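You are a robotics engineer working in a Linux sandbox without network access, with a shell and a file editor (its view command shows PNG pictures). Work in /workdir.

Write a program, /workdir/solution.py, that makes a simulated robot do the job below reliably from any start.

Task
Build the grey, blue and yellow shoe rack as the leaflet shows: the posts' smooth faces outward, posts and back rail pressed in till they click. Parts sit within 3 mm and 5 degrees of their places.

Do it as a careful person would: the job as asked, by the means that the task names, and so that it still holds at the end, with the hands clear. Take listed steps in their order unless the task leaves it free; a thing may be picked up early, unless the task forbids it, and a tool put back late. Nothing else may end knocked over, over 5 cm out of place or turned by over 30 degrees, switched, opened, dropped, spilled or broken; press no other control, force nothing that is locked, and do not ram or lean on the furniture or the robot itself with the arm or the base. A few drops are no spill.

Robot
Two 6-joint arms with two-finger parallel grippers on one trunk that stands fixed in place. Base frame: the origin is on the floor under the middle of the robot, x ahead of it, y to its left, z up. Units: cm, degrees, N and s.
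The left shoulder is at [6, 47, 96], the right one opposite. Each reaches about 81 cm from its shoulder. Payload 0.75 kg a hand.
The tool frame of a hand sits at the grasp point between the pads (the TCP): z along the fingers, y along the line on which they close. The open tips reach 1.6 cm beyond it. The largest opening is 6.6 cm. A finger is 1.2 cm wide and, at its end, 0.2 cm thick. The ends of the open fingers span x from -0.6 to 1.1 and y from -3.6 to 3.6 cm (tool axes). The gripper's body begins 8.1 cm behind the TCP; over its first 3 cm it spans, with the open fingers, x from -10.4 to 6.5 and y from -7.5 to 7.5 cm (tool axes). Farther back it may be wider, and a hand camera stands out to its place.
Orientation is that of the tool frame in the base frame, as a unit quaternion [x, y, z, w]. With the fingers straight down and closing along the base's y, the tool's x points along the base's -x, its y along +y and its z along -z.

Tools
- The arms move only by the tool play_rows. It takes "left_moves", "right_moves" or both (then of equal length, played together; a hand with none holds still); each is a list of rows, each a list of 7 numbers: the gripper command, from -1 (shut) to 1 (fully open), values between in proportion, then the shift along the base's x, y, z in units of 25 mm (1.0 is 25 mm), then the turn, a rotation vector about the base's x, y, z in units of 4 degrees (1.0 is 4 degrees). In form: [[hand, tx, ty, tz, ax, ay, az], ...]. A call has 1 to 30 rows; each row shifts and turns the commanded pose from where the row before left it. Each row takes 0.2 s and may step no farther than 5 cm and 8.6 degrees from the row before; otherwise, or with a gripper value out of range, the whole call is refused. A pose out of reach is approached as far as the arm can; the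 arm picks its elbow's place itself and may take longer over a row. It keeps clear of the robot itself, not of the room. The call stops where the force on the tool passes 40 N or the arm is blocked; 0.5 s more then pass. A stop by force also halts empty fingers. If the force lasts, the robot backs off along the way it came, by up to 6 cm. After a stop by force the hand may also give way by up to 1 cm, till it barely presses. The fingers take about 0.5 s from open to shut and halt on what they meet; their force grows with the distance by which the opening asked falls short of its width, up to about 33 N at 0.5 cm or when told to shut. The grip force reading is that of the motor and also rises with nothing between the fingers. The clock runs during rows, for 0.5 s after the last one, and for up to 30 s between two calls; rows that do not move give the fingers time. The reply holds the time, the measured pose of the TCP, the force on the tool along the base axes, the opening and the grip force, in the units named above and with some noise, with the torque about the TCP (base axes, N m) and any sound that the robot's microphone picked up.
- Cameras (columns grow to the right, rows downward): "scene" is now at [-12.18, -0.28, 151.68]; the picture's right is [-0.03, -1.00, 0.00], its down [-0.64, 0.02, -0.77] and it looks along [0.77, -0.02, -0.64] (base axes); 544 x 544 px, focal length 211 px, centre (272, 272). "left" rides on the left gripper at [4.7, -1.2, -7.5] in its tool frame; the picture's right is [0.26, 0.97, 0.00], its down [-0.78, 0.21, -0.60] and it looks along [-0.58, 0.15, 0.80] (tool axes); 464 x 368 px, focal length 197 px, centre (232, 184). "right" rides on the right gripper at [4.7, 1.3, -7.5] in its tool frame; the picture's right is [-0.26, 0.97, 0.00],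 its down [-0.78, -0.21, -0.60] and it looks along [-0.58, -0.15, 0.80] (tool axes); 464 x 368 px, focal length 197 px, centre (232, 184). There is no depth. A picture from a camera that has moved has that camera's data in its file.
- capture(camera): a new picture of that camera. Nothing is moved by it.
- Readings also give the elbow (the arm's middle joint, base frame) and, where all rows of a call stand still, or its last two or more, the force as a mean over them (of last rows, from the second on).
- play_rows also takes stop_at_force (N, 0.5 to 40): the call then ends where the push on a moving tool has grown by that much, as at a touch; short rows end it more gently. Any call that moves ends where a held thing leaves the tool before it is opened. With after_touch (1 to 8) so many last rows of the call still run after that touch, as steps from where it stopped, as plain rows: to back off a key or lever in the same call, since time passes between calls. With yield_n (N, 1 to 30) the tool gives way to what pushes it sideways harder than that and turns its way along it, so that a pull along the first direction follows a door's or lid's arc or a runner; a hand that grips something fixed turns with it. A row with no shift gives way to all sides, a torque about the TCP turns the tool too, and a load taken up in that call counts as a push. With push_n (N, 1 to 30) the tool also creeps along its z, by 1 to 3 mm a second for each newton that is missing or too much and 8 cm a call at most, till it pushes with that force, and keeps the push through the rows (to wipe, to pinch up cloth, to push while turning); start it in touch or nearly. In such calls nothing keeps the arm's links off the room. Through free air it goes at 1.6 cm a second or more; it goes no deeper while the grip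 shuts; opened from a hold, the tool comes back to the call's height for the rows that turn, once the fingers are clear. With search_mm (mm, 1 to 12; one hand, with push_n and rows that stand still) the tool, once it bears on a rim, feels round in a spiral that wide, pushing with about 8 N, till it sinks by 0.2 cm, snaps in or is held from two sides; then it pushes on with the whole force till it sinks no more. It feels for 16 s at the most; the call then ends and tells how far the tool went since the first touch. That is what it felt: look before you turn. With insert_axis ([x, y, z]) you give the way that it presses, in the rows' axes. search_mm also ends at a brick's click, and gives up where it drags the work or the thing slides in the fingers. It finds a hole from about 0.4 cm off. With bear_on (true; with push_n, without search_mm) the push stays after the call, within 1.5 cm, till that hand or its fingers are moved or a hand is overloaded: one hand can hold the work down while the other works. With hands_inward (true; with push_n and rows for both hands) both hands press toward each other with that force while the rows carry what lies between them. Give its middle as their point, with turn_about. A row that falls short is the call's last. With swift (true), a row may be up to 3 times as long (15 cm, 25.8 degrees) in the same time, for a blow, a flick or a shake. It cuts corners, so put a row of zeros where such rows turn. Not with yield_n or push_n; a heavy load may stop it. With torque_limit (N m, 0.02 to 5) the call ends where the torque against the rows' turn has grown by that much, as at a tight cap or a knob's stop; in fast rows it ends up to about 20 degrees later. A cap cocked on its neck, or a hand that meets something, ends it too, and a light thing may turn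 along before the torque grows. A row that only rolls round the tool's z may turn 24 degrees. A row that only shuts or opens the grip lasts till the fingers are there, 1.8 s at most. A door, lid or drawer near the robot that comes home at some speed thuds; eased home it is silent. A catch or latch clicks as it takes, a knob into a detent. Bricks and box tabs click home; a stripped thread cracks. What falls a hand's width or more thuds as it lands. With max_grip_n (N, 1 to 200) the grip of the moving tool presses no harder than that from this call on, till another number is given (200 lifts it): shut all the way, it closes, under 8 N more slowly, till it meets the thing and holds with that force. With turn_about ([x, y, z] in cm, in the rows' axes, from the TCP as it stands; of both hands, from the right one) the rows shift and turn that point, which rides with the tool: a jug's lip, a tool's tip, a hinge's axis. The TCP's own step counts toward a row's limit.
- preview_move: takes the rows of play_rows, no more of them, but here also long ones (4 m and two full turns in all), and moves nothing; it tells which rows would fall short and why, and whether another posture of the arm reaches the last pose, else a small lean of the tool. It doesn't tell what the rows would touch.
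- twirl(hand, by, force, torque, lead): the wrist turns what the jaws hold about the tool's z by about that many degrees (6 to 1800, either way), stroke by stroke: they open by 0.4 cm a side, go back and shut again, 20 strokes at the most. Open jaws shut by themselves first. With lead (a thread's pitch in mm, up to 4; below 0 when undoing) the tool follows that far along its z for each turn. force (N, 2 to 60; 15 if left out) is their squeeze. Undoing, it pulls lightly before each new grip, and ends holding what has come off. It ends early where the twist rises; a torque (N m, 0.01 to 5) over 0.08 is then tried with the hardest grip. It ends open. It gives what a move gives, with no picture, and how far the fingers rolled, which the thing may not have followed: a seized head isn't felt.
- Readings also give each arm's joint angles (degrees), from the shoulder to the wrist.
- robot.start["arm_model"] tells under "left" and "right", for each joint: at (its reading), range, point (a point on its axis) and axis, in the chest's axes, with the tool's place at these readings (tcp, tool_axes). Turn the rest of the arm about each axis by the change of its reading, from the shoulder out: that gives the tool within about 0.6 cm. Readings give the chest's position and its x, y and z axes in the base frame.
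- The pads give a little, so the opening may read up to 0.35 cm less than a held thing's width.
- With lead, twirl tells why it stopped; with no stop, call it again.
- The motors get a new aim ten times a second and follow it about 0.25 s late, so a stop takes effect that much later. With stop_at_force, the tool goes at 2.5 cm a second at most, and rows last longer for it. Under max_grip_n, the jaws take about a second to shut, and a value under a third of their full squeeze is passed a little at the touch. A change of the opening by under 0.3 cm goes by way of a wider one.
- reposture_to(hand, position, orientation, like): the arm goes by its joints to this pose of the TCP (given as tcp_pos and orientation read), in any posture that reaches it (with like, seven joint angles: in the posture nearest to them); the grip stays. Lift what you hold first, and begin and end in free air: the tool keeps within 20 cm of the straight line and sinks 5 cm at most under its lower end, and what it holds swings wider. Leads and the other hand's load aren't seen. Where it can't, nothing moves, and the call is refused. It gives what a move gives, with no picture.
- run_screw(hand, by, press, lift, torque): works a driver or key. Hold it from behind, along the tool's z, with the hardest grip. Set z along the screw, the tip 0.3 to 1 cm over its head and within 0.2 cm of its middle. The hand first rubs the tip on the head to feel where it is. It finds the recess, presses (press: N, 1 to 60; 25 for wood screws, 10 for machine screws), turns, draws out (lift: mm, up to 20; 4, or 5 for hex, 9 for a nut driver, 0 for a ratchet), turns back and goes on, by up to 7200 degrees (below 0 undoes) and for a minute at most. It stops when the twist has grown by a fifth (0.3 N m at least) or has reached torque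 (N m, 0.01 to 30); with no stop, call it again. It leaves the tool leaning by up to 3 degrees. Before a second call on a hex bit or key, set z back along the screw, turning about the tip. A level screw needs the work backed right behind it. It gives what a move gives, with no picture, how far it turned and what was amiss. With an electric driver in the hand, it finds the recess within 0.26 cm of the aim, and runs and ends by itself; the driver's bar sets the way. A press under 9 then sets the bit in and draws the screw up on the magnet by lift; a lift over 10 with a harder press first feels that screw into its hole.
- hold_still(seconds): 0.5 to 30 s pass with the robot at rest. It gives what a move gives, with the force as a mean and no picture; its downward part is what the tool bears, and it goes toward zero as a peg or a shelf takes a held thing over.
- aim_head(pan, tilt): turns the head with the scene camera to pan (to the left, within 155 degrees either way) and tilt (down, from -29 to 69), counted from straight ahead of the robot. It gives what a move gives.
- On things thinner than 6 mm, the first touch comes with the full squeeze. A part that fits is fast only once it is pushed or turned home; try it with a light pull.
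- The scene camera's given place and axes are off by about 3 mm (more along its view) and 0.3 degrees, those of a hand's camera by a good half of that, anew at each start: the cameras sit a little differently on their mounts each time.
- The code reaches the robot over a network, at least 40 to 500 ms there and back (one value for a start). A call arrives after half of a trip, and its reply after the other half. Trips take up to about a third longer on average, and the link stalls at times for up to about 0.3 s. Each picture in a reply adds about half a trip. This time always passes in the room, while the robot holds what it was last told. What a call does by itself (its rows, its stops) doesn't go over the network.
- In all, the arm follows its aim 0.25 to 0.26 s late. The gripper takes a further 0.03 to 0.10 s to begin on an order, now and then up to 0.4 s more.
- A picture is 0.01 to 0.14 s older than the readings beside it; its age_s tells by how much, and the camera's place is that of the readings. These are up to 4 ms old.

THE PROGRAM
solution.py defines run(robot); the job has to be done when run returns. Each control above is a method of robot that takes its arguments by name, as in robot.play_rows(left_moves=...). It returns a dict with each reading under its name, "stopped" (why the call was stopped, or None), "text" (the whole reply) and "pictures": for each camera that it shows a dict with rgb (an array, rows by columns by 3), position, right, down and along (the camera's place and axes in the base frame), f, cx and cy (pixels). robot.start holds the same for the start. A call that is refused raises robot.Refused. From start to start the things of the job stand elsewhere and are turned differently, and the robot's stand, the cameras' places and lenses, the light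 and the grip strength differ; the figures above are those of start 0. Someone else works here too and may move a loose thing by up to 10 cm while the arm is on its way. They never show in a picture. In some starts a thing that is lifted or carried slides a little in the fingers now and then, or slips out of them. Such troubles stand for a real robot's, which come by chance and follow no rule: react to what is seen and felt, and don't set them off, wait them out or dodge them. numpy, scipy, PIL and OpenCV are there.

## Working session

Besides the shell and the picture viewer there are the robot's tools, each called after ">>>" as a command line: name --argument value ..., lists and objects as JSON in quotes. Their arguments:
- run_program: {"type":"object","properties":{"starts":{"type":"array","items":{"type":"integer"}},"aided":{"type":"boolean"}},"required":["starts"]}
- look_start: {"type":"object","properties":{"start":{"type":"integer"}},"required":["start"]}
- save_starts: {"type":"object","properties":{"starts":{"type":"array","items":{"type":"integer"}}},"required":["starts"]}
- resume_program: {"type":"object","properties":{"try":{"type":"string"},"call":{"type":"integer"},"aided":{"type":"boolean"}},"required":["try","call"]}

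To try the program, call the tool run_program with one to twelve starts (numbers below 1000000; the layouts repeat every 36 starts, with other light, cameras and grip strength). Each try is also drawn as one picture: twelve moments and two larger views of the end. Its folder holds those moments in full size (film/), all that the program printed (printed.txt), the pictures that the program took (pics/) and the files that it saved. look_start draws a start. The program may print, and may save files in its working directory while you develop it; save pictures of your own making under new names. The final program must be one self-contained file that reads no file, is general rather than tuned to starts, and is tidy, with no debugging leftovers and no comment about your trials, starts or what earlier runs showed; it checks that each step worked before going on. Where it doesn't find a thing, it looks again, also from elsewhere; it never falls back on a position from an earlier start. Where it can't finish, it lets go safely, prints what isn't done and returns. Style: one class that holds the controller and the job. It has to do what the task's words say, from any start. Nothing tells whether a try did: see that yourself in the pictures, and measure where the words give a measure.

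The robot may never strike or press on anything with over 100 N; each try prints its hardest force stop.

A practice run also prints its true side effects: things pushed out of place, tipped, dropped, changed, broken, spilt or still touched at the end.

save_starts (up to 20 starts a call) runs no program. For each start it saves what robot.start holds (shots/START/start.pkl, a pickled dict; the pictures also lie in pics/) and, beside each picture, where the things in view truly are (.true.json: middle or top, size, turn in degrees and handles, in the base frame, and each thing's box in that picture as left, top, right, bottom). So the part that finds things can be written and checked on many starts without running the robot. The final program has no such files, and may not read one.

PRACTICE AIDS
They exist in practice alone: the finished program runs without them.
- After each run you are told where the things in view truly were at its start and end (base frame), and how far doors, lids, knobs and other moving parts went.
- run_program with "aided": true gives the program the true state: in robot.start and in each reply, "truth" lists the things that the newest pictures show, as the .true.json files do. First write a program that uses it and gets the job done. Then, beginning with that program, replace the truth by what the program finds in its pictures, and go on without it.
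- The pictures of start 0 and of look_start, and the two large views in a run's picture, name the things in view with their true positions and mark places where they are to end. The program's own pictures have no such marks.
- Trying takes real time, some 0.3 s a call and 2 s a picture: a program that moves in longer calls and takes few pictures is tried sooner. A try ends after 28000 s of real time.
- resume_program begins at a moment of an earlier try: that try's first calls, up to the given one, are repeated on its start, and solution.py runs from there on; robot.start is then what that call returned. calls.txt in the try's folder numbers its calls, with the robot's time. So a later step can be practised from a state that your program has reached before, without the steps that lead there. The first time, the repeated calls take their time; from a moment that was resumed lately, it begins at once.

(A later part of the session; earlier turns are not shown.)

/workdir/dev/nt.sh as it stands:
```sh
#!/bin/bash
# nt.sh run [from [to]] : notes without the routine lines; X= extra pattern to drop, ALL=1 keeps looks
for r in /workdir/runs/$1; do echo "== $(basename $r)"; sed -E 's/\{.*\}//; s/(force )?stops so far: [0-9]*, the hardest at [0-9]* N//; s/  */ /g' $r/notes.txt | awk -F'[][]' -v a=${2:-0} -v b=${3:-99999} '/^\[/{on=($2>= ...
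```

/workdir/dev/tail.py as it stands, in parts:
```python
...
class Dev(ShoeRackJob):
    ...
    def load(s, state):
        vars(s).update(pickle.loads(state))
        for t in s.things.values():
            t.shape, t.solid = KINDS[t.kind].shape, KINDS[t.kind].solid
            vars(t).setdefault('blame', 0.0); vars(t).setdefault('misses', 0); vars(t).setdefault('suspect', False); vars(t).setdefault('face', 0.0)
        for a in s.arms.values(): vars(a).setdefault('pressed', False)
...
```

```bash
cd /workdir && cat src/k_base.py
```

```text
    # ------------------------------------------------------------ placing the grey shelf

    def base_course(self):
        """Poses by way of which the grey shelf gets to where both arms can build on it; none if it is there already."""
        now, on_board = self.pose(self.base), self.board.T
        home = on_board @ upright(-4, np.clip(-on_board[1, 3], -3, 3), THICK, 90)
        turn, course = gap(now, home)[1], [now]
        if norm(turn) > 11:
            # Only midway between the holders do its corners pass them.
            pivot = apply(on_board, (-4 - np.clip(on_board[0, 3] - 49, 0, 4), 0.3, THICK))
            centred = frame(pivot, now[:3, :3])
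            course += [centred] * int(np.any(np.abs(pivot - now[:3, 3]) > (2.5, 1.3, 1)))
            course += [moved(centred, turn=turn * k) for k in np.linspace(0, 1, int(norm(turn) / 15) + 2)[1:]]
        return course[1:] + [home] * int(norm(gap(course[-1], home)[0]) > 2)

    def in_the_way(self):
        """The loose parts that the grey shelf would meet on its course, or that the rack would make hard to get at."""
        poses = [self.pose(self.base), *self.base_course()]
        slabs = [carried(between(A, B, k), self.base.solid) for A, B in zip(poses, poses[1:]) for k in (0, 0.3, 0.7, 1)]
        found = []
        for thing in self.loose_parts():
            if norm(gap(inv(self.board.T) @ self.pose(thing), HOLDERS[thing.name])[0]) > 1.5:
                spheres = beads(carried(self.pose(thing), thing.solid))
                room = lambda solid: clearance(spheres[None, :, :3], spheres[:, 3], solid, 6)[0]
                met = slabs and room(joined(slabs)) < 1.2
                shut_in = thing.colour != 'grey' and room(carried(poses[-1], self.base.solid)) < 5
                if met or shut_in or self.holder(thing):
                    found.append(thing)
        return sorted(found, key=lambda thing: not self.holder(thing))

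    def set_aside(self, thing):
        """Lay a loose part down on the bare table beyond the board's right end, where it is easy to take again."""
        count, spine, spheres = 1500, KINDS[thing.kind].spine[:3, :3], beads(thing.solid, 0.55)
        faces = spin(2, 180 * self.rng.integers(2, size=count) + (90 if thing.kind == 'rail' else 0))
        resting = spin(2, self.rng.uniform(0, 360, count)) @ rot((0, 90, 0)) @ faces
        # It may be let go a little askew, and settles by itself.
        askew = self.rng.normal(size=(count, 2))
        spots = apply(self.board.T, self.rng.uniform((-8, -74, 0), (16, -52, 0), (count, 3)))
        resting, poses = (frame(spots, R @ spine.T) @ frame(-thing.middle)
                          for R in (resting, resting @ spin(2, 20 * askew[:, 0]) @ spin(0, 8 * askew[:, 1])))
        for T in (resting, poses):
            T[:, 2, 3] += TABLE - apply(T, thing.shape.V)[..., 2].min(1)
        others = joined(self.solids([thing.name, *SIDES]).values())
        free = np.flatnonzero(clearance(apply(poses, spheres[:, :3]), spheres[:, 3], others, 5) > 4.5)
        hand = self.fetch(thing, [[frame(1.5 * EZ) @ T] for T in resting[free[:16]]])
        tools, riders = poses[free] @ inv(thing.T), self.riders(hand)
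        rise = TABLE - (apply(tools, riders[:, :3])[..., 2] - riders[:, 3]).min(1)
        tools[:, 2, 3] += np.clip(rise, 0, 1.5)
        cost = self.tool_costs(hand, thing, [frame(0.5 * EZ), frame(4 * EZ)], tools,
                               np.full(len(free), grips_of(thing.kind).width[thing.grip]))
        cost += norm(askew[free]) + rise
        cost = {k: cost[k] + self.pick_costs(hand, thing, 0, resting[free[k]])[0].min() for k in np.argsort(cost)[:20]}
        k = min(cost, key=cost.get)
        if not np.isfinite(cost[k]):
            raise Trouble(f'there is no spot for the {thing.name}')
        self.travel(hand, frame(4 * EZ) @ tools[k])
        self.approach(hand, frame(0.3 * EZ) @ tools[k], 10, 0.5)
        self.rest(thing, resting[free[k]], spread(0.5, 6))
        self.let_go(hand)
        self.confirm(hand, thing)

    def fingertips(self, hand, count=400, lean=45):
        """Random poses of the shut hand, tips down and its lowest point at the origin; and its spheres in each."""
        R = Rotation.from_rotvec(self.rng.uniform(-lean, lean, (count, 3)) * (1, 1, 0), degrees=True).as_matrix()
        R, spheres = R @ DOWNWARD @ spin(2, self.rng.uniform(0, 360, count)), hand_spheres(hand, 0.0)
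        points, radii = apply(frame(rotation=R), spheres[:, :3]), spheres[:, 3]
        lowest = (points[..., 2] - radii).argmin(1)
        tips = points[np.arange(count), lowest] - np.outer(radii[lowest], EZ)
        points = points - tips[:, None]
        keep = (points[..., 2] - radii)[:, spheres[:, 2] < -3].min(1) > 1.8
        return frame(-tips, R)[keep], points[keep], radii

    def drag(self, thing, points, shifts, force=4):
        """Press the shut fingertips on one of some points on top of a resting thing, and draw it along by the first
        of the shifts that can be made."""
        T = self.pose(thing)
        for (count, lean, give), shift in product(((400, 45, 0), (4000, 70, 0.5)), shifts):
            way, choices = [frame(step) @ T for step in (3 * EZ, 0.4 * EZ, shift + 0.4 * EZ, shift + 3 * EZ)], []
            for hand in (hand for hand in SIDES if not self.arms[hand].held):
                tools = (frame(np.array(points)[:, None]) @ self.fingertips(hand, count, lean)[0]).reshape(-1, 4, 4)
                cost = self.tool_costs(hand, thing, way, inv(T) @ tools, np.full(len(tools), -OPENING), give)
                cost += 3 * (1 + tools[:, 2, 2])
                cost += 0.15 * norm(np.cross(backed(tools, -1.6)[:, :3, 3] - self.centre(thing), unit(shift)))
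                choices.append((cost.min(), hand, inv(T) @ tools[cost.argmin()]))
            cost, hand, tool = min(choices, key=lambda choice: choice[0])
            if np.isfinite(cost):
                break
        else:
            raise Trouble(f'the {thing.name} lies where no hand can move it')
        self.log('drag', hand, thing.name, shift, (T @ tool)[:3, 2])
        self.park(other(hand))
        self.shape_hand(hand, 0)
        self.travel(hand, frame(3 * EZ) @ T @ tool)
        self.confirm(hand, thing)
        self.approach(hand, frame(0.3 * EZ) @ self.pose(thing) @ tool, 12, 0.7)
        self.push(hand, self.arms[hand].T, force, 1)
        start = self.arms[hand].T
        self.push(hand, moved(start, shift), force, 0.6)
        gone = gap(start, self.arms[hand].T)[0] * (0.85, 0.85, 0)
        self.rest(thing, moved(self.pose(thing), gone), spread(0.03, 0.03))
        self.lift(hand, 6)
        self.unsettle(thing, 3)
        self.confirm(hand, thing)
        self.log('dragged', *gap(T, self.pose(thing)))

    def coax(self, thing):
        """Drag a part that can't be gripped where it lies toward where it can."""
        T, spheres = self.pose(thing), beads(thing.solid, 0.38)
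        points, solid = apply(T, spheres[:, :3]), self.obstacles([thing.name, *SIDES])
        room = lambda shift: clearance((points + shift + 0.4 * EZ)[None], spheres[:, 3], solid)[0]
        shifts = [length * rot((0, 0, angle)) @ EX for length in (4, 8, 12) for angle in range(0, 360, 30)]
        least = min(room(0), 0.2) - 0.15
        shifts = [shift for shift in shifts if all(room(k * shift) > least for k in (0.2, 0.4, 0.7, 1))]
        costs = [min(self.pick_costs(hand, thing, 1, frame(shift) @ T)[0].min() for hand in SIDES) + norm(shift) / 6
                 for shift in shifts]
        tops = [points[np.argmax(points[:, 2] - 3 * norm((points - spot)[:, :2]))] + 0.38 * EZ
                for spot in apply(T @ KINDS[thing.kind].spine, np.outer((-5, -2.5, 0, 2.5, 5), EZ))]
        self.drag(thing, tops, [shifts[k] for k in np.argsort(costs) if np.isfinite(costs[k])])

    def bearings(self, poses, edge, offsets):
        """For each hand, tool poses by which the shut fingertips come to bear on opposite edges of the grey shelf,
        go with it through the poses and leave it; None if the arms can't."""
        options = {}
        for hand, k, along in zip(SIDES, (edge, edge + 2), offsets):
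            side, (tools, points, radii) = upright(0, 0, 0, 90 * k), self.fingertips(hand)
            above = np.maximum(points[..., 2] + 0.55 - THICK, 0)
            out = np.where(above < radii, np.sqrt(np.abs(radii ** 2 - above ** 2)) - points[..., 0], -np.inf).max(1)
            places = np.outer((DEEP if k % 2 else WIDE) + out - 0.45, EX) + (0, along, 0.55 - THICK)
            tools = side @ frame(places) @ tools
            beside = lambda pose, rise: pose @ frame(1.5 * side[:3, 0] + rise * EZ)
            way = [beside(poses[0], 4), beside(poses[0], 0), *poses, beside(poses[-1], 0), beside(poses[-1], 4)]
            cost = self.tool_costs(hand, self.base, way, tools, np.full(len(tools), -OPENING))
            cost += 3 * (1 + tools[:, 2, 2])
            options[hand] = [np.array(way) @ tools[i] for i in np.argsort(cost)[:8] if np.isfinite(cost[i])]
            if not options[hand]:
                return None
        for i, k in sorted(np.ndindex(len(options['left']), len(options['right'])), key=sum):
            left, right = options['left'][i], options['right'][k]
            if all(room_for('left', joints_for('left', A[None]), hand_spheres('left', 0.0),
                            whole_arm('right', B, 0.0))[0] > 2 for A, B in zip(left, right)):
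                return {'left': left, 'right': right}
        return None

    def turn_base(self, ends):
        """Turn the grey shelf between the fingertips of both hands, to the first of the poses that they can reach."""
        now = self.pose(self.base)
        for end in ends:
            shift, turn = gap(now, end)
            poses = [moved(now, shift * min(3 * k, 1), turn * k) for k in np.linspace(0, 1, 7)]
            offsets = np.sign(turn[2]) * np.array([(6.5, 6.5), (3.5, 3.5), (9, 9), (0, 9), (9, 0)])
            ways = next(filter(None, (self.bearings(poses, edge, pair) for pair in offsets for edge in range(4))), None)
            if ways:
                break
        else:
            raise Trouble('the grey shelf cannot be taken between the hands')
        self.log('shove', shift, turn[2], {hand: (way[2][:3, 3], way[2][:3, 2]) for hand, way in ways.items()})
        self.park('right')
        for hand, way in ways.items():
            self.shape_hand(hand, 0)
            self.travel(hand, way[0])
        for hand in ways:
            self.confirm(hand, self.base)
        if norm(gap(now, self.pose(self.base))[0]) > 1.5:
            return
        ways = {hand: self.pose(self.base) @ inv(now) @ way for hand, way in ways.items()}
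        for hand, way in ways.items():
            self.settle(hand, way[0], tries=1)
            self.approach(hand, way[1], 12, 1)
            self.settle(hand, way[1], 0.2, 1)
        counts, rows = [3] + [int(norm(turn) / 18) + 1] * 6 + [2, 3], {}
        for hand, way in ways.items():
            path = [between(A, B, (k + 1) / count) for A, B, count in zip(way[1:], way[2:], counts)
                    for k in range(count)]
            rows[hand] = self.rows_along(hand, joints_for(hand, np.array(path)))
        longest = max(map(len, rows.values()))
        stopped = self.play({hand: some + some[-1:] * (longest - len(some)) for hand, some in rows.items()})
        self.rest(self.base, between(now, end, 0.5 if stopped else 1),
                  spread((1.2, 1.2, 0.03), (0.03, 0.03, 15 if stopped else 6)))
        self.confirm('scene', self.base)
        self.unsettle(self.base, 1)
        self.confirm('left', self.base)
        self.log('shoved', *gap(end, self.pose(self.base)), stopped)

    def place_base(self):
        """Clear the way for the grey shelf, and slide and turn it to where the rack can be built."""
        for thing in self.in_the_way():
            if self.holder(thing) or self.can_pick(thing, 3, self.pose(thing)):
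                self.set_aside(thing)
        for _ in range(14):
            now, course = self.pose(self.base), self.base_course()
            if not course:
                self.base.fitted = True
                return
            shift, turn = gap(now, course[0])
            if norm(turn) < 1 or len(course) == 1 and norm(shift) > 2:
                self.drag(self.base, [now[:3, 3] + k * unit(shift) * (1, 1, 0) for k in (0, 4)],
                          [k * shift * (1, 1, 0) for k in (1, 0.5)])
            else:
                self.turn_base([pose for pose in course[4::-1] if norm(gap(course[0], pose)[0]) < 0.1])
        raise Trouble('the grey shelf does not get to its place')

    # ------------------------------------------------------------ the job as a whole

    def inspect(self, part):
        """Find out how a part sits in the fingers: it may have slid, swung between the pads, or rolled."""
        arm, unsure = part.parent, part.kind == 'shelf' and part.face < 0
        rolls = range(0, 360, 45) if abs(arm.width - part.width) > 0.5 else (-30, 0, 30)
        part.known, part.width = True, arm.width
        views = [self.view_of(other(arm.name), self.centre(part), 23) for _ in range(3)]
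        views.append(self.anchor(self.snap(arm.name)))
        poses = [moved(self.pose(part), turn=swing * arm.T[:3, 1], about=arm.T[:3, 3]) for swing in range(-60, 61, 15)]
        if part.kind == 'shelf':
            best = max((self.fit(views, part, T, spread(1.5, 6)) for T in poses), key=lambda fit: fit.support)
            best = self.either_way_up(views, part, best.T) if unsure else best
        else:
            spines = [T @ KINDS[part.kind].spine for T in [self.pose(part), *poses]]
            best = self.turned_fits(views, part, spines, (0,), rolls)[0]
        self.log('inspect', best.support, *gap(self.pose(part), best.T))
        if best.support > 0.5:
            self.hold_at(part, inv(arm.T) @ best.T)
            part.face -= unsure and not best.sure

    def recover(self):
        """After a mishap get the hands clear, and find again whatever was lost."""
        for hand, arm in self.arms.items():
            solid = self.obstacles([hand, arm.held and arm.held.name])
            if room_for(hand, arm.q[None], self.riders(hand), solid)[0] < 1.5:
                if arm.held:
                    self.lift(hand, 3)
                else:
                    self.let_go(hand)
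        for hand, arm in self.arms.items():
            if not arm.held:
                self.park(hand)
        self.follow_board(self.snap('scene'))
        self.unsettle(self.base, 1)
        self.unsettle(self.board, 1)
        if not self.base.known:
            self.find_base(self.snap('scene'))
        for thing in self.things.values():
            if not thing.known and self.holder(thing):
                self.inspect(thing)
            elif not thing.known:
                self.unseen = TABLE + (26 if thing.kind == 'shelf' else 12)
                try:
                    (self.find_shelf if thing.kind == 'shelf' else self.find)(thing, [self.anchor(self.snap('scene'))])
                finally:
                    self.unseen = TABLE

    def persist(self, step, done, recover=True):
        """Take a step till it is done, recovering from what goes wrong on the way."""
        mishaps, shaken = 0, False
        while shaken or not done():
            try:
                if shaken:
                    self.recover()
                    shaken = False
                else:
                    step()
            except (Trouble, self.robot.Refused) as trouble:
                self.log('TROUBLE', trouble)
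                mishaps, shaken = mishaps + 1, recover
                if mishaps >= 10:
                    raise Trouble(str(trouble)) from trouble

    def build(self):
        """Build the rack in the leaflet's order."""
        self.persist(self.place_base, lambda: self.base.fitted)
        below = self.base
        for colour, above in (('grey', 'blue shelf'), ('blue', 'yellow shelf')):
            for kind, site in (('corner post', corner_site), ('side post', side_site)):
                posts = [self.things[f'{colour} {kind} {k}'] for k in (1, 2)]
                self.persist(lambda: self.mount(posts, [site(1), site(-1)], below),
                             lambda: all(post.fitted for post in posts))
            shelf = self.things[above]
            self.persist(lambda: self.lay_shelf(shelf, below), lambda: shelf.fitted)
            below = shelf
        rail = self.things['yellow rail']
        self.persist(lambda: self.mount([rail], [frame((0, DEEP, 0))], below), lambda: rail.fitted)

    def review(self):
        """Look at the finished rack from both sides. Gives the parts that aren't seen to be in their places."""
        parts = self.rack()
        points, seen = np.array([self.centre(part) for part in parts]), set()
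        self.stand_clear()
        for near, hand in product((34, 48), SIDES):
            with suppress(Trouble, self.robot.Refused):
                before = unit(points.mean(0) - self.arms[hand].T[:3, 3])
                self.travel(hand, self.viewpoint(hand, points, [], near, 0.7 * before, steep=0.25))
                seen |= {s.body for s, *_ in self.look(hand, *parts) if s.count >= 15 and s.support >= 0.5}
        return [part.name for part in parts if part not in seen]

    def stand_clear(self):
        """Put down whatever is still held, and take the hands away."""
        for hand, arm in self.arms.items():
            for step in (lambda: arm.held and arm.held.kind != 'shelf' and self.set_aside(arm.held),
                         lambda: arm.held and self.lower(hand), lambda: self.park(hand)):
                with suppress(Trouble, self.robot.Refused):
                    step()

    def lower(self, hand):
        """Lower what a hand holds onto whatever is below it, and let go."""
        arm = self.arms[hand]
        part, spheres, solid = arm.held, self.riders(hand), self.obstacles([hand, arm.held.name])
        drops = np.arange(0, 60, 0.5)
        room = room_for(hand, joints_for(hand, frame(np.outer(-drops, EZ)) @ arm.T), spheres, solid)
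        self.approach(hand, moved(arm.T, -drops[np.argmax(room < 0.1)] * EZ), 10)
        self.attach(part, self.board)
        self.let_go(hand)

    def work(self):
        """Do the job, or as much of it as can be done."""
        try:
            self.persist(self.survey, lambda: self.unseen == TABLE, recover=False)
            self.build()
        except Trouble as trouble:
            left = [thing.name for thing in self.things.values() if not thing.fitted and thing is not self.board]
            print(f'Not finished, since {trouble}. Not in place: {", ".join(left)}.')
        else:
            unsure = self.review()
            print(f'The rack is built, but these are not seen in place: {", ".join(unsure)}.' if unsure
                  else 'The rack is built.')
        self.stand_clear()
```

```bash
cd /workdir && cat src/g_hands.py; cat /tmp/tw2.py
```

```text
    # ------------------------------------------------------------ taking and passing

    def landmarks(self, view, but):
        """The few resting things that show best."""
        ranked = []
        for thing in self.things.values():
            if thing.known and thing not in but and not self.holder(thing) and thing.kind != 'board':
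                points = apply(self.pose(thing), thing.shape.V[::max(len(thing.shape.V) // 25, 1)])
                size = {'shelf': 4, 'rail': 1.5}.get(thing.kind, 1) / norm(self.centre(thing) - view.T[:3, 3])
                ranked.append((size * in_sight(view, points, [thing.name]).mean(), thing))
        return [thing for merit, thing in sorted(ranked, key=lambda pair: -pair[0])[:3] if merit > 0.005]

    def take_bearings(self, view, marks):
        """Fix the camera's pose by landmarks. If none is where it was, they may have slid, or the board with them."""
        sights = self.sight(view, marks) if marks else []
        if sum(s.count for s in sights) > 60 and all(s.support < 0.5 or s.count < 30 for s in sights):
            self.log('bearings', *[s.body.name for s in sights])
            self.unsettle(self.board, 3)
            for mark in marks:
                self.unsettle(mark, 0.7)
            sights = self.sight(view, [*marks, self.board])
        for s in sights:
            s.body.suspect |= bool(s.count > 60 and s.support < 0.3)

    def look(self, camera, *things):
        """Take a picture and find things in it, one after the other. Gives a list of sights for each: its own and,
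        for a part of the rack, those of other parts that were fitted with it."""
        view, rack = self.snap(camera), self.rack()
        apart = [*things, *(rack if set(things) & set(rack) else [])]
        self.take_bearings(view, self.landmarks(view, apart))
        mates = self.landmarks(view, [*things, *self.loose_parts()])
        return [self.sight(view, [thing, *(mates if thing in rack else [])]) for thing in things]

    def confirm(self, camera, *things):
        """Look at things. Of one that isn't as expected allow that it has moved; if that doesn't help, it is lost."""
        for amount in (2.5, 5, 0):
            odd = [sights[0].body for sights in self.look(camera, *things) if sum(s.count for s in sights) >= 30
                   and sum(s.count * (s.support - 0.55 + 0.12 * sights[0].body.misses + 0.05 * (len(sights) > 1))
                           for s in sights) < 0]
            if not odd:
                return
            if amount:
                self.unsettle(odd[0], amount)
        thing = odd[0]
        thing.misses += 1
        if self.holder(thing):
            thing.known = False
            raise Trouble(f'the {thing.name} has shifted in the fingers')
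        self.lose(self.base if thing.fitted else thing, 'has been moved')

    def watch(self, hand, things, points, keep_off=()):
        """Look at things from a new side, with a hand that sees the points and keeps off some solids."""
        before = unit(points.mean(0) - self.pose(self.eyes[hand])[:3, 3])
        for avoid in (before, None, None):
            try:
                self.travel(hand, self.viewpoint(hand, points, [thing.name for thing in things], 17, avoid, keep_off))
                break
            except Trouble:
                if not all(thing.known for thing in things):
                    raise
        self.confirm(hand, *things)

    def unsettle(self, thing, amount):
        """Allow that a thing has slid and swung: in the fingers, with the rack on the board, or where it lies."""
        if self.holder(thing):
            T = thing.parent.T
            turn = np.linalg.solve(lever(self.pose(thing), thing.middle, T[:3, 3]), lever(T, np.zeros(3), T[:3, 3]))
            self.loosen(thing, amount ** 2 * turn @ spread((0.12, 0.05, 0.12), (1.5, 3.0, 2.0)) @ turn.T)
            if thing.kind == 'side post' and thing.width < 1.3:
                self.flatten(thing)
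        elif thing in self.rack():
            self.loosen(self.base, amount ** 2 * spread((0.5, 0.5, 0), (0, 0, 1.5)))
        elif thing is self.board:
            self.loosen(thing, amount ** 2 * spread((0.25, 0.25, 0), (0, 0, 0.3)))
        else:
            self.loosen(thing, amount ** 2 * spread((0.25, 0.25, 0.08), 2), np.eye(3))

    def flatten(self, post):
        """Tell the filter that a flat post has no twist between the pads; pictures show its twist poorly."""
        k = post.slot.stop - 1
        gain = self.cov[k] / (self.cov[k, k] + 0.25 ** 2)
        self.nudge(gain * np.degrees(np.arctan(post.T[1, 1] / post.T[1, 0])))
        self.cov -= np.outer(gain, self.cov[k])

    def park(self, hand):
        home = frame((26, -40 * SIDES[hand], 116), DOWNWARD)
        if norm(gap(self.arms[hand].T, home)[0]) > 3:
            self.travel(hand, home)

    def shape_hand(self, hand, width):
        """Open or shut an empty hand; first take it away, if the fingers would meet something."""
        arm = self.arms[hand]
        if abs(3.3 * (arm.grip + 1) - width) > 0.05:
            spheres = np.vstack([hand_spheres(hand, round(w, 1)) for w in np.linspace(arm.width, width, 5)])
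            if room_for(hand, arm.q[None], spheres[spheres[:, 2] > -8], self.obstacles([hand]))[0] < 0.2:
                self.park(hand)
            self.set_grip(hand, width)

    def reach_for(self, thing, step):
        """Bring an open hand before its grip on a part and look. Tells whether the part is where it was thought."""
        self.shape_hand(step.hand, opening_for(step.width))
        before = self.pose(thing) @ step.tool
        try:
            self.travel(step.hand, backed(before, BACK))
        except Trouble:
            self.blame(thing, step.grip, 0.5)
            raise
        self.confirm(step.hand, thing)
        shift, turn = gap(before, self.pose(thing) @ step.tool)
        return norm(shift) < 1 and norm(turn) < 8

    def blame(self, thing, grip, weight):
        """Make a grip that has failed, either way up, less likely to be chosen again."""
        tools = grips_of(thing.kind).T
        thing.blame = thing.blame + 2.5 * weight * np.all(np.isclose(tools[:, :3, 2:], tools[grip, :3, 2:]), (1, 2))

    def take(self, thing, step):
        """Close the hand on a part that lies, stands or is held by the other hand."""
        hand, arm, giver, grips = step.hand, self.arms[step.hand], self.holder(thing), grips_of(thing.kind)
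        aim, tool, width = self.pose(thing) @ step.tool, grips.T[step.grip], grips.width[step.grip]
        self.settle(hand, backed(aim, BACK - 0.5), 0.2, 2)
        if not self.approach(hand, aim, 15):
            self.settle(hand, aim, tries=2 if gap(arm.T, aim)[0] @ aim[:3, 2] < 0.3 else 1)
        if gap(arm.T, aim)[0] @ aim[:3, 2] < 0.8:
            self.set_grip(hand, 0)
        if arm.grip > -1 or not max(width - 0.75, 0.25) < arm.width < step.width + 0.75:
            self.let_go(hand, step.width)
            self.unsettle(thing, 3)
            self.unsettle(self.board, 2)
            self.blame(thing, step.grip, 1)
            raise Trouble(f'the {hand} hand has missed the {thing.name}')
        held = inv(arm.T) @ self.pose(thing)
        if not giver:
            self.unsettle(self.board, 0.3)
            for neighbour in self.loose_parts():
                if neighbour is not thing and self.overlap(thing, neighbour, [0], 0.6):
                    self.unsettle(neighbour, 3)
                    neighbour.suspect = True
        # The pads centre the part and lay it flat between them; along them it stays as it was.
        shift, turn = gap(np.eye(4), held @ tool)
        self.put(thing, arm, frame(shift * (1, 0, 1), rot(turn * (0, 1, 0))) @ inv(tool), np.zeros((6, 6)))
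        arm.held, thing.grip, thing.width = thing, step.grip, min(arm.width, width + 0.75)
        self.unsettle(thing, 1 + norm(turn * (1, 0, 1)) / 25)
        if giver:
            self.let_go(giver)

    def hold_at(self, part, T):
        """A held part has turned out to sit at T against the tool."""
        arm, grips = part.parent, grips_of(part.kind)
        self.put(part, arm, T, spread(0.3, 2))
        off = T @ grips.T
        askew = 3 * (1 - off[:, 2, 2]) + 9 * (1 - off[:, 1, 1])
        part.grip, part.face = np.argmin(norm(off[:, :3, 3]) + askew + np.abs(grips.width - arm.width)), 0.0

    def let_go(self, hand, width=0.0):
        """Open the hand and draw it back till the fingers are clear, or as far as the arm can."""
        arm = self.arms[hand]
        arm.held = None
        if arm.grip == -1:
            self.set_grip(hand, opening_for(max(arm.width, width)))
        backs, rises = np.array(list(product((1, 2, 3, BACK, 5.5, 6.5, 8), (0, 1)))).T
        ways = frame(np.outer(rises, EZ)) @ arm.T @ frame(np.outer(-backs, EZ))
        q = joints_for(hand, ways)
        merit = room_for(hand, q, self.riders(hand), self.obstacles([hand]), 1.4) + np.minimum(slack(q) + 2, 0)
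        self.slide(hand, ways[np.argmax(merit + 0.5 * np.minimum(backs, BACK) - 0.05 * backs - 0.4 * rises)])

    def lift(self, hand, height):
        T = moved(self.arms[hand].T, height * EZ)
        self.slide(hand, T, 1.0)
        self.settle(hand, T, 0.8, 2)

    def overlap(self, thing, neighbour, rises, margin=0.0):
        """How much of a thing would come within a margin of another, if it were raised by these heights."""
        spheres = beads(carried(self.pose(thing), thing.solid))
        points = spheres[:, None, :3] + np.outer(rises, EZ)
        return np.sum(clearance(points, spheres[:, 3:], carried(self.pose(neighbour), neighbour.solid)) < margin)

    def lying_on(self, thing):
        """The loose parts that would be lifted along with a resting one."""
        rises = (1, 2, 3)
        resting = [part for part in self.loose_parts() if not self.holder(part)]
        return [part for part in resting if part is not thing and not self.holder(thing)
                and self.overlap(thing, part, rises, -0.1) > 2 * self.overlap(part, thing, rises, -0.1) + 2]

    def fetch(self, thing, goals):
        """Get a part into the hand, and the grip, that can take it to one of the goals."""
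        for part in self.lying_on(thing):
            if self.can_pick(part, 3, self.pose(part)):
                self.set_aside(part)
        for turn in range(9):
            plan, holder = self.plan_grips(thing, goals), self.holder(thing)
            if not plan and (holder or self.can_pick(thing, 3, self.pose(thing))):
                raise Trouble(f'no grip takes the {thing.name} to its place')
            if not plan:
                self.coax(thing)
            elif not holder:
                step = plan.steps[0]
                self.park(other(step.hand))
                if self.reach_for(thing, step) or turn >= 3:
                    lowest = lambda: apply(self.pose(thing), thing.shape.V)[:, 2].min()
                    clear = lowest() + (6.5 if thing.kind == 'shelf' else 3.5)
                    self.take(thing, step)
                    self.lift(step.hand, max(clear - lowest(), 3.5))
                    self.look(step.hand, thing)
                else:
                    self.unsettle(thing, 2)
                    self.watch(step.hand, [thing], apply(self.pose(thing), thing.shape.V[::9]))
            elif len(plan.steps) > 1:
                step = plan.steps[1]
                self.park(step.hand)
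                self.travel(holder, step.T @ inv(thing.T))
                self.reach_for(thing, step)
                self.take(thing, step)
            else:
                return holder
        raise Trouble(f'the {thing.name} does not come to sit right in the hand')
import re
rows=[]
for run in sorted(glob.glob('/workdir/runs/03[78]_*')+glob.glob('/workdir/runs/04[46]_*')):
    L=pickle.load(open(run+'/log.pkl','rb')); j=Dev(Fake(0)); j.pics=False; j.log=lambda *a:0; C=L['calls']
    for i,(name,k,r) in enumerate(C):
        if 'snap' not in (r.get('heard') or '') or 'push_n' not in k: continue
        n=max(-key-1 for key in L['states'] if key<0 and -key-1<=i); cam,names,st=L['states'][-n-1]
        j.load(st); hand='left' if 'left_moves' in k else 'right'; post=j.arms[hand].held
        if not post or post.kind!='side post': continue
        below=j.top_shelf(); e=[e for e in L['seen'] if e['n']==n+1]
        X={x['name']:(x['T'],en['T']) for en in e for x in en['sights']}
        j.take_in(C[n][2]) if 'left_tcp_pos' in C[n][2] else 0
        site=min([side_site(1),side_site(-1)],key=lambda T:norm((j.pose(below)@T)[:3,3]-j.pose(post)[:3,3])); side=np.sign(site[0,3])
        tw=[]
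        for m in range(n+1,i+1):
            if 'left_tcp_pos' in C[m][2]: j.take_in(C[m][2]); tw.append(yaw_of(inv(j.pose(below)@site)@j.pose(post)))
        lean=tilt_of(inv(j.pose(below)@site)@j.pose(post))
        rel=[]
        for nm,kk,rr in C[i+1:]:
            T=rr.get('truth') or []; sh=[t for t in T if t['name']==below.colour+' rack shelf']
            ps=[t for t in T if t['name']==post.colour+' side post' and sh and norm(apply(upright(*sh[0]['centre'],sh[0]['yaw'])@site,(-.38,0,7.3))-t['centre'])<1]
            if ps: rel.append((sh[0]['yaw'],ps[0]['yaw'],sh[0]['centre'][0]))
        rel=[wrap(2*(b-a))/2 for a,b,c in set(rel)]
        # the filter's last estimate
        j2=Dev(Fake(0)); j2.load(L['states'][min(L['states'])][2]); p2=j2.things[post.name]; est=yaw_of(inv(site)@p2.T) if p2.fitted else np.nan
        g=grips_of('side post').T[post.grip]
        rows.append((run[-10:],post.colour,side,hand,np.mean(rel),est,tw[0],tw[-2],tw[-1],lean,i-n,g[:3,3].round(1),g[:3,2].round(1)))
pickle.dump(rows,open('/tmp/tw2.pkl','wb'))
R=np.array([(r[2],r[3]=='left',*r[4:11]) for r in rows]); R=R[np.isfinite(R).all(1)]
print(len(R),'corr truth/est',np.corrcoef(R[:,2],R[:,3])[0,1],'truth/believed',np.corrcoef(R[:,2],R[:,6])[0,1],np.corrcoef(R[:,2],R[:,5])[0,1])
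for s in (1,-1):
    for h in (1,0):
        r=R[(R[:,0]==s)&(R[:,1]==h)]
        if len(r): print(s,'left' if h else 'right',len(r),r[:,2:].mean(0),r[:,2:].std(0))
for r in rows:
    if abs(r[4])>1.25: print(r[:4],np.round(r[4:11],1),*r[11:])
```

```bash
cd /workdir && cat > /tmp/tw3.py <<'E'
import pickle, numpy as np, collections
rows=pickle.load(open('/tmp/tw2.pkl','rb'))
d=collections.defaultdict(list)
for r in rows:
    if np.isfinite(r[4]): d[(r[2],r[3],r[1],tuple(r[11]),tuple(r[12]))].append((r[4],r[5],r[6],r[7],r[8],r[9]))
for k,v in sorted(d.items(),key=lambda kv:str(kv[0])):
    v=np.array(v); print(k[:3],[float(x) for x in k[3]],[float(x) for x in k[4]],len(v),np.round(np.nanmean(v,0),2),np.round(np.nanstd(v,0),2))
E
python3 /tmp/tw3.py; cat src/f_plan.py
```

```text
(np.float64(-1.0), 'left', 'grey') [-0.4, -1.6, 12.2] [0.0, 0.6, -0.8] 2 [-0.7   0.02 -0.01 -0.39  0.07  1.43] [0.2  0.08 0.11 0.03 0.33 0.61]
(np.float64(-1.0), 'right', 'blue') [-0.4, -1.6, 12.2] [0.0, 0.3, -0.9] 6 [-0.03  0.02  0.23 -0.28 -0.31  1.92] [0.34 0.35 0.31 0.12 0.24 1.18]
(np.float64(-1.0), 'right', 'blue') [-0.4, -1.6, 12.2] [0.0, 0.6, -0.8] 4 [ 0.23 -0.17  0.38 -0.53 -0.12  5.61] [0.51 0.37 0.83 0.29 0.25 3.28]
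(np.float64(-1.0), 'right', 'blue') [-0.4, -2.4, 12.8] [0.0, 0.7, -0.7] 12 [-1.02 -0.61  0.16 -0.34 -0.11  1.48] [0.59 0.54 0.23 0.28 0.24 0.88]
(np.float64(-1.0), 'right', 'blue') [-0.4, -2.4, 12.8] [0.0, 0.8, -0.6] 1 [-0.5  -0.21  0.27 -0.38 -0.39  0.8 ] [0. 0. 0. 0. 0. 0.]
(np.float64(-1.0), 'right', 'blue') [-0.4, 0.0, 11.8] [-0.0, -0.0, -1.0] 3 [ 0.03  0.05  0.58 -0.45 -0.59  2.46] [0.37 0.05 0.4  0.13 0.02 1.33]
(np.float64(-1.0), 'right', 'blue') [-0.4, 0.0, 11.8] [0.0, 0.3, -1.0] 2 [-0.08  0.14  0.26 -0.12 -0.36  2.36] [0.32 0.01 0.04 0.28 0.18 0.23]
(np.float64(-1.0), 'right', 'blue') [-0.4, 0.0, 11.8] [0.0, 0.5, -0.9] 2 [-0.17 -0.18  0.02  0.03 -0.47  2.4 ] [0.17 0.22 0.09 0.47 0.03 1.67]
(np.float64(-1.0), 'right', 'blue') [-0.4, 0.0, 8.0] [0.0, 0.6, -0.8] 15 [ 0.02  0.01  0.14 -0.23 -0.07  2.54] [0.55 0.33 0.32 0.42 0.31 1.14]
(np.float64(-1.0), 'right', 'grey') [-0.4, -1.6, 12.2] [0.0, 0.6, -0.8] 9 [-0.64 -0.24  0.03  0.29  0.1   1.43] [0.46 0.39 0.23 0.38 0.31 0.52]
(np.float64(-1.0), 'right', 'grey') [-0.4, -2.4, 12.8] [0.0, 0.7, -0.7] 30 [-0.94 -0.37  0.14  0.26  0.09  2.47] [0.32 0.39 0.36 0.31 0.32 0.81]
(np.float64(-1.0), 'right', 'grey') [-0.4, 0.0, 8.0] [0.0, 0.6, -0.8] 2 [ 0.38  0.15 -0.01 -0.55  0.29  2.13] [0.52 0.04 0.32 0.23 0.2  1.33]
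(np.float64(-1.0), 'right', 'grey') [-0.4, 1.6, 12.2] [-0.0, -0.3, -0.9] 2 [ 0.05  0.35  0.03 -0.01 -0.61  0.21] [0.2  0.01 0.24 0.4  0.15 0.02]
(np.float64(1.0), 'left', 'blue') [-0.4, 0.0, 11.8] [-0.0, -0.3, -1.0] 7 [ 0.03  0.44 -0.02  0.28  0.29  1.15] [0.15 0.38 0.21 0.36 0.3  0.41]
(np.float64(1.0), 'left', 'blue') [-0.4, 0.0, 11.8] [-0.0, -0.5, -0.9] 2 [0.12 0.29 0.3  0.18 0.34 0.95] [0.12 0.34 0.1  0.27 0.06 0.02]
(np.float64(1.0), 'left', 'blue') [-0.4, 0.0, 11.8] [-0.0, -0.7, -0.7] 3 [-0.11  0.16 -0.05  0.32 -0.07  1.33] [0.16 0.17 0.07 0.19 0.09 1.41]
(np.float64(1.0), 'left', 'blue') [-0.4, 0.0, 8.0] [-0.0, -0.6, -0.8] 23 [ 0.01  0.27  0.01  0.5  -0.09  1.38] [0.54 0.46 0.33 0.43 0.29 0.95]
(np.float64(1.0), 'left', 'blue') [-0.4, 0.8, 12.8] [-0.0, -0.8, -0.6] 2 [-0.12 -0.06  0.23  0.38  0.31  0.85] [0.12 0.16 0.23 0.21 0.03 0.05]
(np.float64(1.0), 'left', 'blue') [-0.4, 1.6, 12.2] [-0.0, -0.3, -0.9] 2 [ 0.3   0.65 -0.11 -0.07  0.39  0.86] [0.1  0.03 0.09 0.27 0.1  0.42]
(np.float64(1.0), 'left', 'blue') [-0.4, 1.6, 12.2] [-0.0, -0.6, -0.8] 2 [ 0.46 -0.32  0.1   0.21 -0.09  1.77] [0.21 0.84 0.2  0.03 0.04 0.41]
(np.float64(1.0), 'left', 'blue') [-0.4, 2.4, 12.8] [-0.0, -0.8, -0.6] 4 [ 0.37  0.16  0.35  0.27 -0.    1.17] [0.43 0.09 0.26 0.66 0.39 1.19]
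(np.float64(1.0), 'left', 'grey') [-0.4, 0.0, 11.8] [-0.0, -0.0, -1.0] 8 [-0.04  0.26  0.14  0.16  0.45  0.63] [0.44 0.53 0.15 0.22 0.15 0.37]
(np.float64(1.0), 'left', 'grey') [-0.4, 0.0, 11.8] [-0.0, -0.3, -1.0] 10 [-0.08  0.03  0.07  0.24 -0.06  0.74] [0.35 0.4  0.25 0.19 0.22 0.46]
(np.float64(1.0), 'left', 'grey') [-0.4, 0.0, 11.8] [-0.0, -0.5, -0.9] 8 [ 0.08 -0.04  0.1   0.07 -0.05  1.27] [0.29 0.59 0.26 0.28 0.21 0.62]
(np.float64(1.0), 'left', 'grey') [-0.4, 0.0, 8.0] [-0.0, -0.6, -0.8] 1 [ 0.64  0.62  0.09 -0.05 -0.49  1.69] [0. 0. 0. 0. 0. 0.]
(np.float64(1.0), 'left', 'grey') [-0.4, 1.6, 12.2] [-0.0, -0.3, -0.9] 14 [0.02 0.43 0.05 0.   0.15 0.65] [0.39 0.31 0.25 0.33 0.32 0.37]
(np.float64(1.0), 'left', 'grey') [-0.4, 2.4, 12.8] [-0.0, -0.7, -0.7] 1 [ 0.27 -0.07  0.34  0.22 -0.37  1.11] [0. 0. 0. 0. 0. 0.]
(np.float64(1.0), 'right', 'grey') [-0.4, 2.4, 12.8] [-0.0, -0.7, -0.7] 3 [0.53 0.02 0.05 0.73 0.13 1.47] [0.39 0.22 0.23 0.22 0.11 0.19]

    # ------------------------------------------------------------ choosing grips and places

    def tool_costs(self, hand, thing, poses, tools, widths, give=0.0):
        """What each tool pose against a part costs if that rests at the first pose and is held at the others;
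        inf where it won't do. The margins are less by give."""
        tools = np.array(poses) @ tools[:, None]
        q = joints_for(hand, np.concatenate([tools, *[backed(tools[:, :1], back) for back in (1.2, 2.6, BACK)]], 1))
        loose, cost = slack(q).min(1) + 4 * give, np.full(len(tools), np.inf)
        solid = self.obstacles([thing.name, *SIDES])
        for width in np.unique(widths[loose > 1]):
            some = np.flatnonzero((loose > 1) & (widths == width))
            spheres = closing_spheres(hand, width)
            # The fingertips may come close to things; the rest of the hand needs more room.
            depth = -spheres[:, 2]
            margin = 0.25 * ramp(depth, -1, 1) + (0.55 + give / 2) * ramp(depth, 2, 8) - give
            spheres = spheres + np.outer(margin, (0, 0, 0, 1))
            room = room_for(hand, q[some].reshape(-1, 6), spheres, solid, 1.5).reshape(len(some), -1).min(1)
            tightness = 0.8 * (1 - ramp(room, 0, 1.2)) + 1.2 * (1 - ramp(loose[some], 1, 14))
            cost[some] = np.where(room > 0.05, tightness, np.inf)
        return cost

    def pick_costs(self, hand, thing, daring, T):
        """For each grip, what it costs to take a part that rests at T with it, and the best tool pose and width."""
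        grips, picks = grips_of(thing.kind), picks_of(thing.kind, daring > 0)
        # The fingertips may touch what the part lies on.
        poses = [frame(rise * EZ) @ T for rise in ((0.3, 5, 12) if thing.kind == 'shelf' and daring else (0.4, 3))]
        each = picks.cost + self.tool_costs(hand, thing, poses, picks.T, picks.width, 0.35 * max(daring - 1, 0))
        cost, tools, widths = np.full(len(grips.width), np.inf), grips.T.copy(), grips.width.copy()
        for k in np.argsort(-each):
            cost[picks.grip[k]], tools[picks.grip[k]], widths[picks.grip[k]] = each[k], picks.T[k], picks.width[k]
        return grips.hold + cost + thing.blame, tools, widths

    def can_pick(self, thing, daring, T):
        return any(np.isfinite(self.pick_costs(hand, thing, daring, T)[0]).any() for hand in SIDES)

    def meeting(self, thing, tools, widths):
        """A pose in the air at which both hands can hold a part, by the given tool poses against it."""
        count, board = 1500, self.board.T[:3, 3]
        ways = {hand: tool[:3, 2] for hand, tool in tools.items()}
        across = unit(apply(tools['left'], -HAND * EZ) - apply(tools['right'], -HAND * EZ))
        onward = unit(np.cross(across, np.cross(ways['right'] + ways['left'] + 1e-3, across)))
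        turns = spin(1, self.rng.uniform(-180, 180, count) * (1 if ways['left'] @ ways['right'] < -0.6 else 0.35) + 40)
        turns = Rotation.from_rotvec(self.rng.normal(size=(count, 3)) * 18, degrees=True).as_matrix() @ turns
        places = self.rng.uniform((board[0] - 10, -12, 86), (board[0] + 12, 12, 124), (count, 3))
        poses = frame(places, turns @ np.array([onward, across, np.cross(onward, across)])) @ frame(-thing.middle)
        q = {hand: joints_for(hand, np.stack([poses @ tool, backed(poses @ tool, BACK)], 1))
             for hand, tool in tools.items()}
        loose = np.minimum(slack(q['left']), slack(q['right'])).min(1)
        score = np.minimum(loose, 22) - 0.25 * places[:, 2] - 0.3 * np.abs(places[:, 0] - board[0])
        if thing.kind == 'shelf':
            score -= 25 * (1 - np.abs(poses[:, 2, 2]))
        best = np.flatnonzero(loose > 6)
        best = best[np.argsort(-score[best])[:200]]
        solid, part = self.obstacles([thing.name, *SIDES]), beads(thing.solid, 1.2)
        for some in (best[:30], best[30:]):
            if len(some):
                room = [room_for(hand, q[hand][some, k], hand_spheres(hand, opening_for(widths[hand])), solid)
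                        for hand in SIDES for k in (0, 1)]
                clear = np.min([*room, clearance(apply(poses[some], part[:, :3]), part[:, 3], solid)], 0) > 3
                if clear.any():
                    return poses[some[clear.argmax()]]
        return None

    def chain_of_grips(self, thing, goals, daring):
        """The cheapest chain of grips, from hand to hand, that brings a part to one of the goals (lists of poses)."""
        grips, hands = grips_of(thing.kind), list(SIDES)
        n, press = len(grips.width), grips.press + thing.blame
        cost = np.zeros((2 * n + 2, 2 * n + 2))
        source, sink, tools = 2 * n, 2 * n + 1, np.concatenate([grips.T, grips.T])
        passing = lambda room: np.where(room > 0.6, 3 + grips.hold + 1.5 * (1 - ramp(room, 0.6, 2)), 0)
        cost[:n, n:source] = cost[n:source, :n] = passing(grips.apart)
        first, widths = tools.copy(), np.tile(grips.width, 2)
        for k, hand in enumerate(hands):
            own, others = slice(k * n, k * n + n), slice(n - k * n, 2 * n - k * n)
            if self.arms[hand].held is thing:
                held = k * n + thing.grip
                tools[held] = first[held] = inv(thing.T)
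                cost[source, held] = 1
                cost[held, others] = passing(room_beside(grips, tools[held], grips.width[thing.grip]))
            elif not self.holder(thing):
                cost[source, own], first[own], widths[own] = self.pick_costs(hand, thing, daring, self.pose(thing))
            placing = [press + self.tool_costs(hand, thing, goal, tools[own], grips.width) for goal in goals]
            cost[own, sink] = 1 + (np.min(placing, 0) if goals else 0)
            if self.arms[hand].held is thing and goals:
                cost[held, sink] = 1 + press[thing.grip] + self.goal_costs(thing, goals).min()
        cost[~np.isfinite(cost)] = 0
        cost[source] += cost[source] > 0
        meetings = {}
        for _ in range(40):
            lengths, before = dijkstra(cost, indices=source, return_predecessors=True)
            if not np.isfinite(lengths[sink]):
                break
            chain = [before[sink]]
            while before[chain[0]] != source:
                chain.insert(0, before[chain[0]])
            for a, b in zip(chain, chain[1:]):
                if (a, b) not in meetings:
                    meetings[a, b] = self.meeting(thing, {hands[k // n]: tools[k] for k in (a, b)},
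                                                  {hands[k // n]: grips.width[k % n] for k in (a, b)})
                if meetings[a, b] is None:
                    cost[a, b] = cost[b, a] = 0
                    break
            else:
                steps = [Rec(hand=hands[k // n], grip=k % n, tool=first[k], width=widths[k]) for k in chain[:1]]
                steps += [Rec(hand=hands[k // n], grip=k % n, tool=tools[k], width=grips.width[k % n], T=meetings[a, k])
                          for a, k in zip(chain, chain[1:])]
                return Rec(cost=lengths[sink] + 3 * daring, steps=steps)
        return None

    def plan_grips(self, thing, goals, most=3):
        """A chain of grips, with as little daring in the pick as will do; None if there is none."""
        for daring in range(1 if self.holder(thing) else most + 1):
            plan = self.chain_of_grips(thing, goals, daring)
            if plan:
                return plan
        return None

    def goal_costs(self, part, goals):
        """What each goal costs with the grip in which a part is held."""
        tool, width = inv(part.T)[None], grips_of(part.kind).width[[part.grip]]
        return np.concatenate([self.tool_costs(self.holder(part), part, goal, tool, width, 0.4) for goal in goals])

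    def viewpoint(self, hand, points, skip, near, avoid=None, keep_off=(), steep=0.55):
        """A clear tool pose from which the hand's camera sees the points well."""
        count, arm, at = 5000, self.arms[hand], points.mean(0)
        if not arm.held:
            self.shape_hand(hand, 6.6)
        way = unit(self.rng.normal(size=(count, 3)) * (1, 1, 0.7) + unit(at - shoulder(hand)) * (1, 1, 0)
                   - 2 * steep ** 2 * EZ)
        down = unit(np.cross(way, np.cross(self.rng.normal(size=(count, 3)) - 0.7 * EZ, way)))
        R = np.stack([down, np.cross(way, down), way], -1) @ spin(1, self.rng.uniform(6, 30, count))
        distance = near + 28 * self.rng.uniform(size=count) ** 2.5
        eyes = at - way * distance[:, None]
        tools = frame(eyes - R @ self.eyes[hand].T[:3, 3], R)
        q = joints_for(hand, tools)
        score = -distance / near - norm(q - arm.q) / 400 - 6 * steep * np.maximum(np.abs(way[:, 2] + steep) - 0.15, 0)
        if avoid is not None:
            score -= 3 * (way @ avoid) ** 2
        best, eye = np.flatnonzero(slack(q) > 5), self.eyes[hand]
        uv = pixels(eye.lens, apply(inv(tools[best] @ eye.T), points))
        shown = lookup(clear_of_fingers(eye.lens, eye.T, arm.width), uv) * inside(eye.lens, uv, 12)
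        score[best] += 3 * shown.mean(-1)
        best = best[np.argsort(-score[best])]
        solid = joined([self.obstacles([hand, arm.held and arm.held.name]), *keep_off])
        screens, choice = joined(self.solids([hand, *skip]).values()), None
        for first in range(0, len(best), 60):
            if choice and choice[0] > score[best[first]] - 0.3:
                break
            some = best[first:first + 60]
            for k in some[room_for(hand, q[some], self.riders(hand), solid) > 2.8][:20]:
                merit = score[k] - 3 * shadowed(eyes[k], points, screens).mean()
                if choice is None or merit > choice[0]:
                    choice = merit, tools[k]
        if choice is None:
            raise Trouble(f'no viewpoint for the {hand} camera')
        return choice[1]
```

```bash
cd /workdir && ALL=1 W=190 dev/nt.sh 046_start1054 100 260 | head -80; ls runs/046_start1054
```

```text
== 046_start1054
[101] look right blue corner post 1 n198 s0.94 d[0.2, -0.0, -0.2, 0.3, -0.5, 0.0]
[101] drag right grey shelf [-5.09 -1.28 0. ] [ 0.26 0.1 -0.96]
[105] look right grey shelf n151 s0.69 d[0.1, -0.1, 0.0, -0.1, -0.2, 0.2]
[106] play right 7 stopped in row 3 (right hand): the force on the tool changed by as much as was asked; the commanded pose now lies on the row's line, as far along as the tool got
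[110] look right grey shelf n234 s0.89 d[4.1, 1.3, -0.0, -0.0, -0.1, 0.1]
[110] dragged [ 0.05 0.01 -0.01] [-0. -0.02 0.08]
[110] drag right grey shelf [-5.07 -1.28 0. ] [ 0.17 0.23 -0.96]
[112] look right grey shelf n119 s0.76 d[0.0, -0.0, -0.1, -0.1, -0.1, 0.1]
[113] play right 6 stopped in row 3 (right hand): the force on the tool changed by as much as was asked; the commanded pose now lies on the row's line, as far along as the tool got
[118] look right grey shelf n137 s0.85 d[1.8, 0.6, -0.0, -0.0, -0.0, 0.3]
[118] dragged [-1.68 -0.34 -0.01] [-0. -0.01 0.3 ]
[118] drag right grey shelf [-3.4 -0.94 0. ] [ 0.16 0.06 -0.99]
[121] look right grey shelf n168 s0.80 d[-0.0, -0.0, -0.1, -0.0, 0.0, -0.3]
[127] look right grey shelf n192 s0.97 d[0.2, 0.0, -0.0, 0.0, -0.1, -0.5]
[127] dragged [-1.92 -0.58 -0.01] [-0. -0.01 -0.69]
[127] MARK mount grey corner post 1
[131] look right grey corner post 1 n216 s0.80 d[-0.0, 0.0, -0.0, 0.1, 0.0, -0.0]
[131] take right grey corner post 1 [-1.6 0. 6. ] [ 1. 0. -0.] 3.6 at [ 50. -71. 76.] [ 0. 0. -1.]
[137] width 3.9
[139] look right grey corner post 1 n220 s0.91 d[-0.1, 0.1, -0.0, -0.3, -0.1, 0.0]
[140] play right 36 heard: thud | stopped in row 15 (right hand): the held thing left the tool; the commanded pose is now the measured one
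[140] TROUBLE the grey corner post 1 has slipped out of the fingers
[140] MARK recover
[142] board 0.93 0.93 [-0.09 0.02 0.04] [ 0. -0.02 0.17]
[143] nothing grey corner post 1
[146] lines 0.64 0.64 0.52
[150] lines 0.79 0.74 0.53
[150] found grey corner post 1 [ 36.86 -55.21 1.32] 0.87/0.97/0.9 0.68/0.58/0.9
[150] MARK mount grey corner post 1
[155] look right grey corner post 2 n142 s0.78 d[0.0, 0.0, -0.0, 0.6, -0.3, -0.1]
[155] take right grey corner post 2 [-2.2 2.6 12.5] [ 0.7 -0.7 -0. ] 0.8 at [ 47. -31. 79.] [ 0.6 -0.4 -0.7]
[160] width 0.62
[162] look right grey corner post 2 n66 s0.56 d[0.3, 0.0, -0.2, 1.4, 0.1, 2.0]
[167] look left grey corner post 2 n170 s0.71 d[-0.5, -0.0, 0.3, 1.2, -2.3, -0.5]
[167] take left grey corner post 2 [-0.6 0.3 8. ] [ 0. 1. -0.3] 1.3 at [ 47. -1. 100.] [ 0.3 -0.9 -0.2]
[173] width 1.14
[173] MARK press grey corner post 2
[179] look right grey shelf n270 s0.97 d[0.1, -0.0, -0.0, 0.0, -0.1, 0.0] grey corner post 2 n285 s0.91 d[0.4, -0.4, 0.2, -3.2, -2.7, -4.1]
[182] look right grey shelf n241 s0.91 d[-0.0, 0.0, 0.0, 0.0, -0.0, 0.1] grey corner post 2 n193 s0.90 d[0.3, -0.0, 0.1, -0.3, -2.0, 0.8]
[185] landed 0 [-0.04 0.04 0. ]
[186] stroke [ 0.49 0.5 -0.09]
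[187] stroke [ 0.48 0.67 -0.1 ]
[188] stroke [ 0.18 0.61 -0.19]
[189] stroke [-0.02 0.44 -0.27]
[191] upright [-0.79 -0.33 -1.53]
[192] play left 11 heard: snap
[195] look right grey shelf n217 s0.90 (187 0.90) d[0.3, 0.0, 0.0, 0.0, -0.0, 0.2]
[195] MARK mount grey corner post 1
[195] TROUBLE the grey corner post 1 lies where no hand can move it
[195] MARK recover
[199] board 0.93 0.94 [-0.12 0.08 0.05] [-0. -0.06 0.1 ]
[199] MARK mount grey corner post 1
[199] TROUBLE the grey corner post 1 lies where no hand can move it
[199] MARK recover
[200] board 0.92 0.93 [-0.13 0.08 0.05] [-0.01 -0.06 0.1 ]
[200] MARK mount grey corner post 1
[200] TROUBLE the grey corner post 1 lies where no hand can move it
[200] MARK recover
[201] board 0.92 0.93 [-0.09 0.08 0.04] [-0.01 -0.02 0.11]
[201] MARK mount grey corner post 1
[201] TROUBLE the grey corner post 1 lies where no hand can move it
[201] MARK recover
[202] board 0.92 0.93 [-0.1 0.08 0.04] [-0.01 -0.03 0.12]
[202] MARK mount grey corner post 1
[202] TROUBLE the grey corner post 1 lies where no hand can move it
[202] MARK recover
[203] board 0.92 0.93 [-0.11 0.08 0.05] [-0.01 -0.04 0.11]
[203] MARK mount grey corner post 1
[203] TROUBLE the grey corner post 1 lies where no hand can move it
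[203] MARK recover
[204] board 0.92 0.93 [-0.12 0.08 0.05] [-0.01 -0.05 0.1 ]
[204] MARK mount grey corner post 1
[204] TROUBLE the grey corner post 1 lies where no hand can move it
[204] MARK recover
[205] board 0.92 0.93 [-0.09 0.09 0.04] [-0.02 -0.02 0.1 ]
[205] MARK mount grey corner post 1
[205] TROUBLE the grey corner post 1 lies where no hand can move it
[205] MARK recover
[206] board 0.93 0.93 [-0.09 0.08 0.04] [-0.01 -0.02 0.1 ]
calls.txt
dbg
film
film.png
log.pkl
notes.txt
pics
printed.txt
solution.py
```

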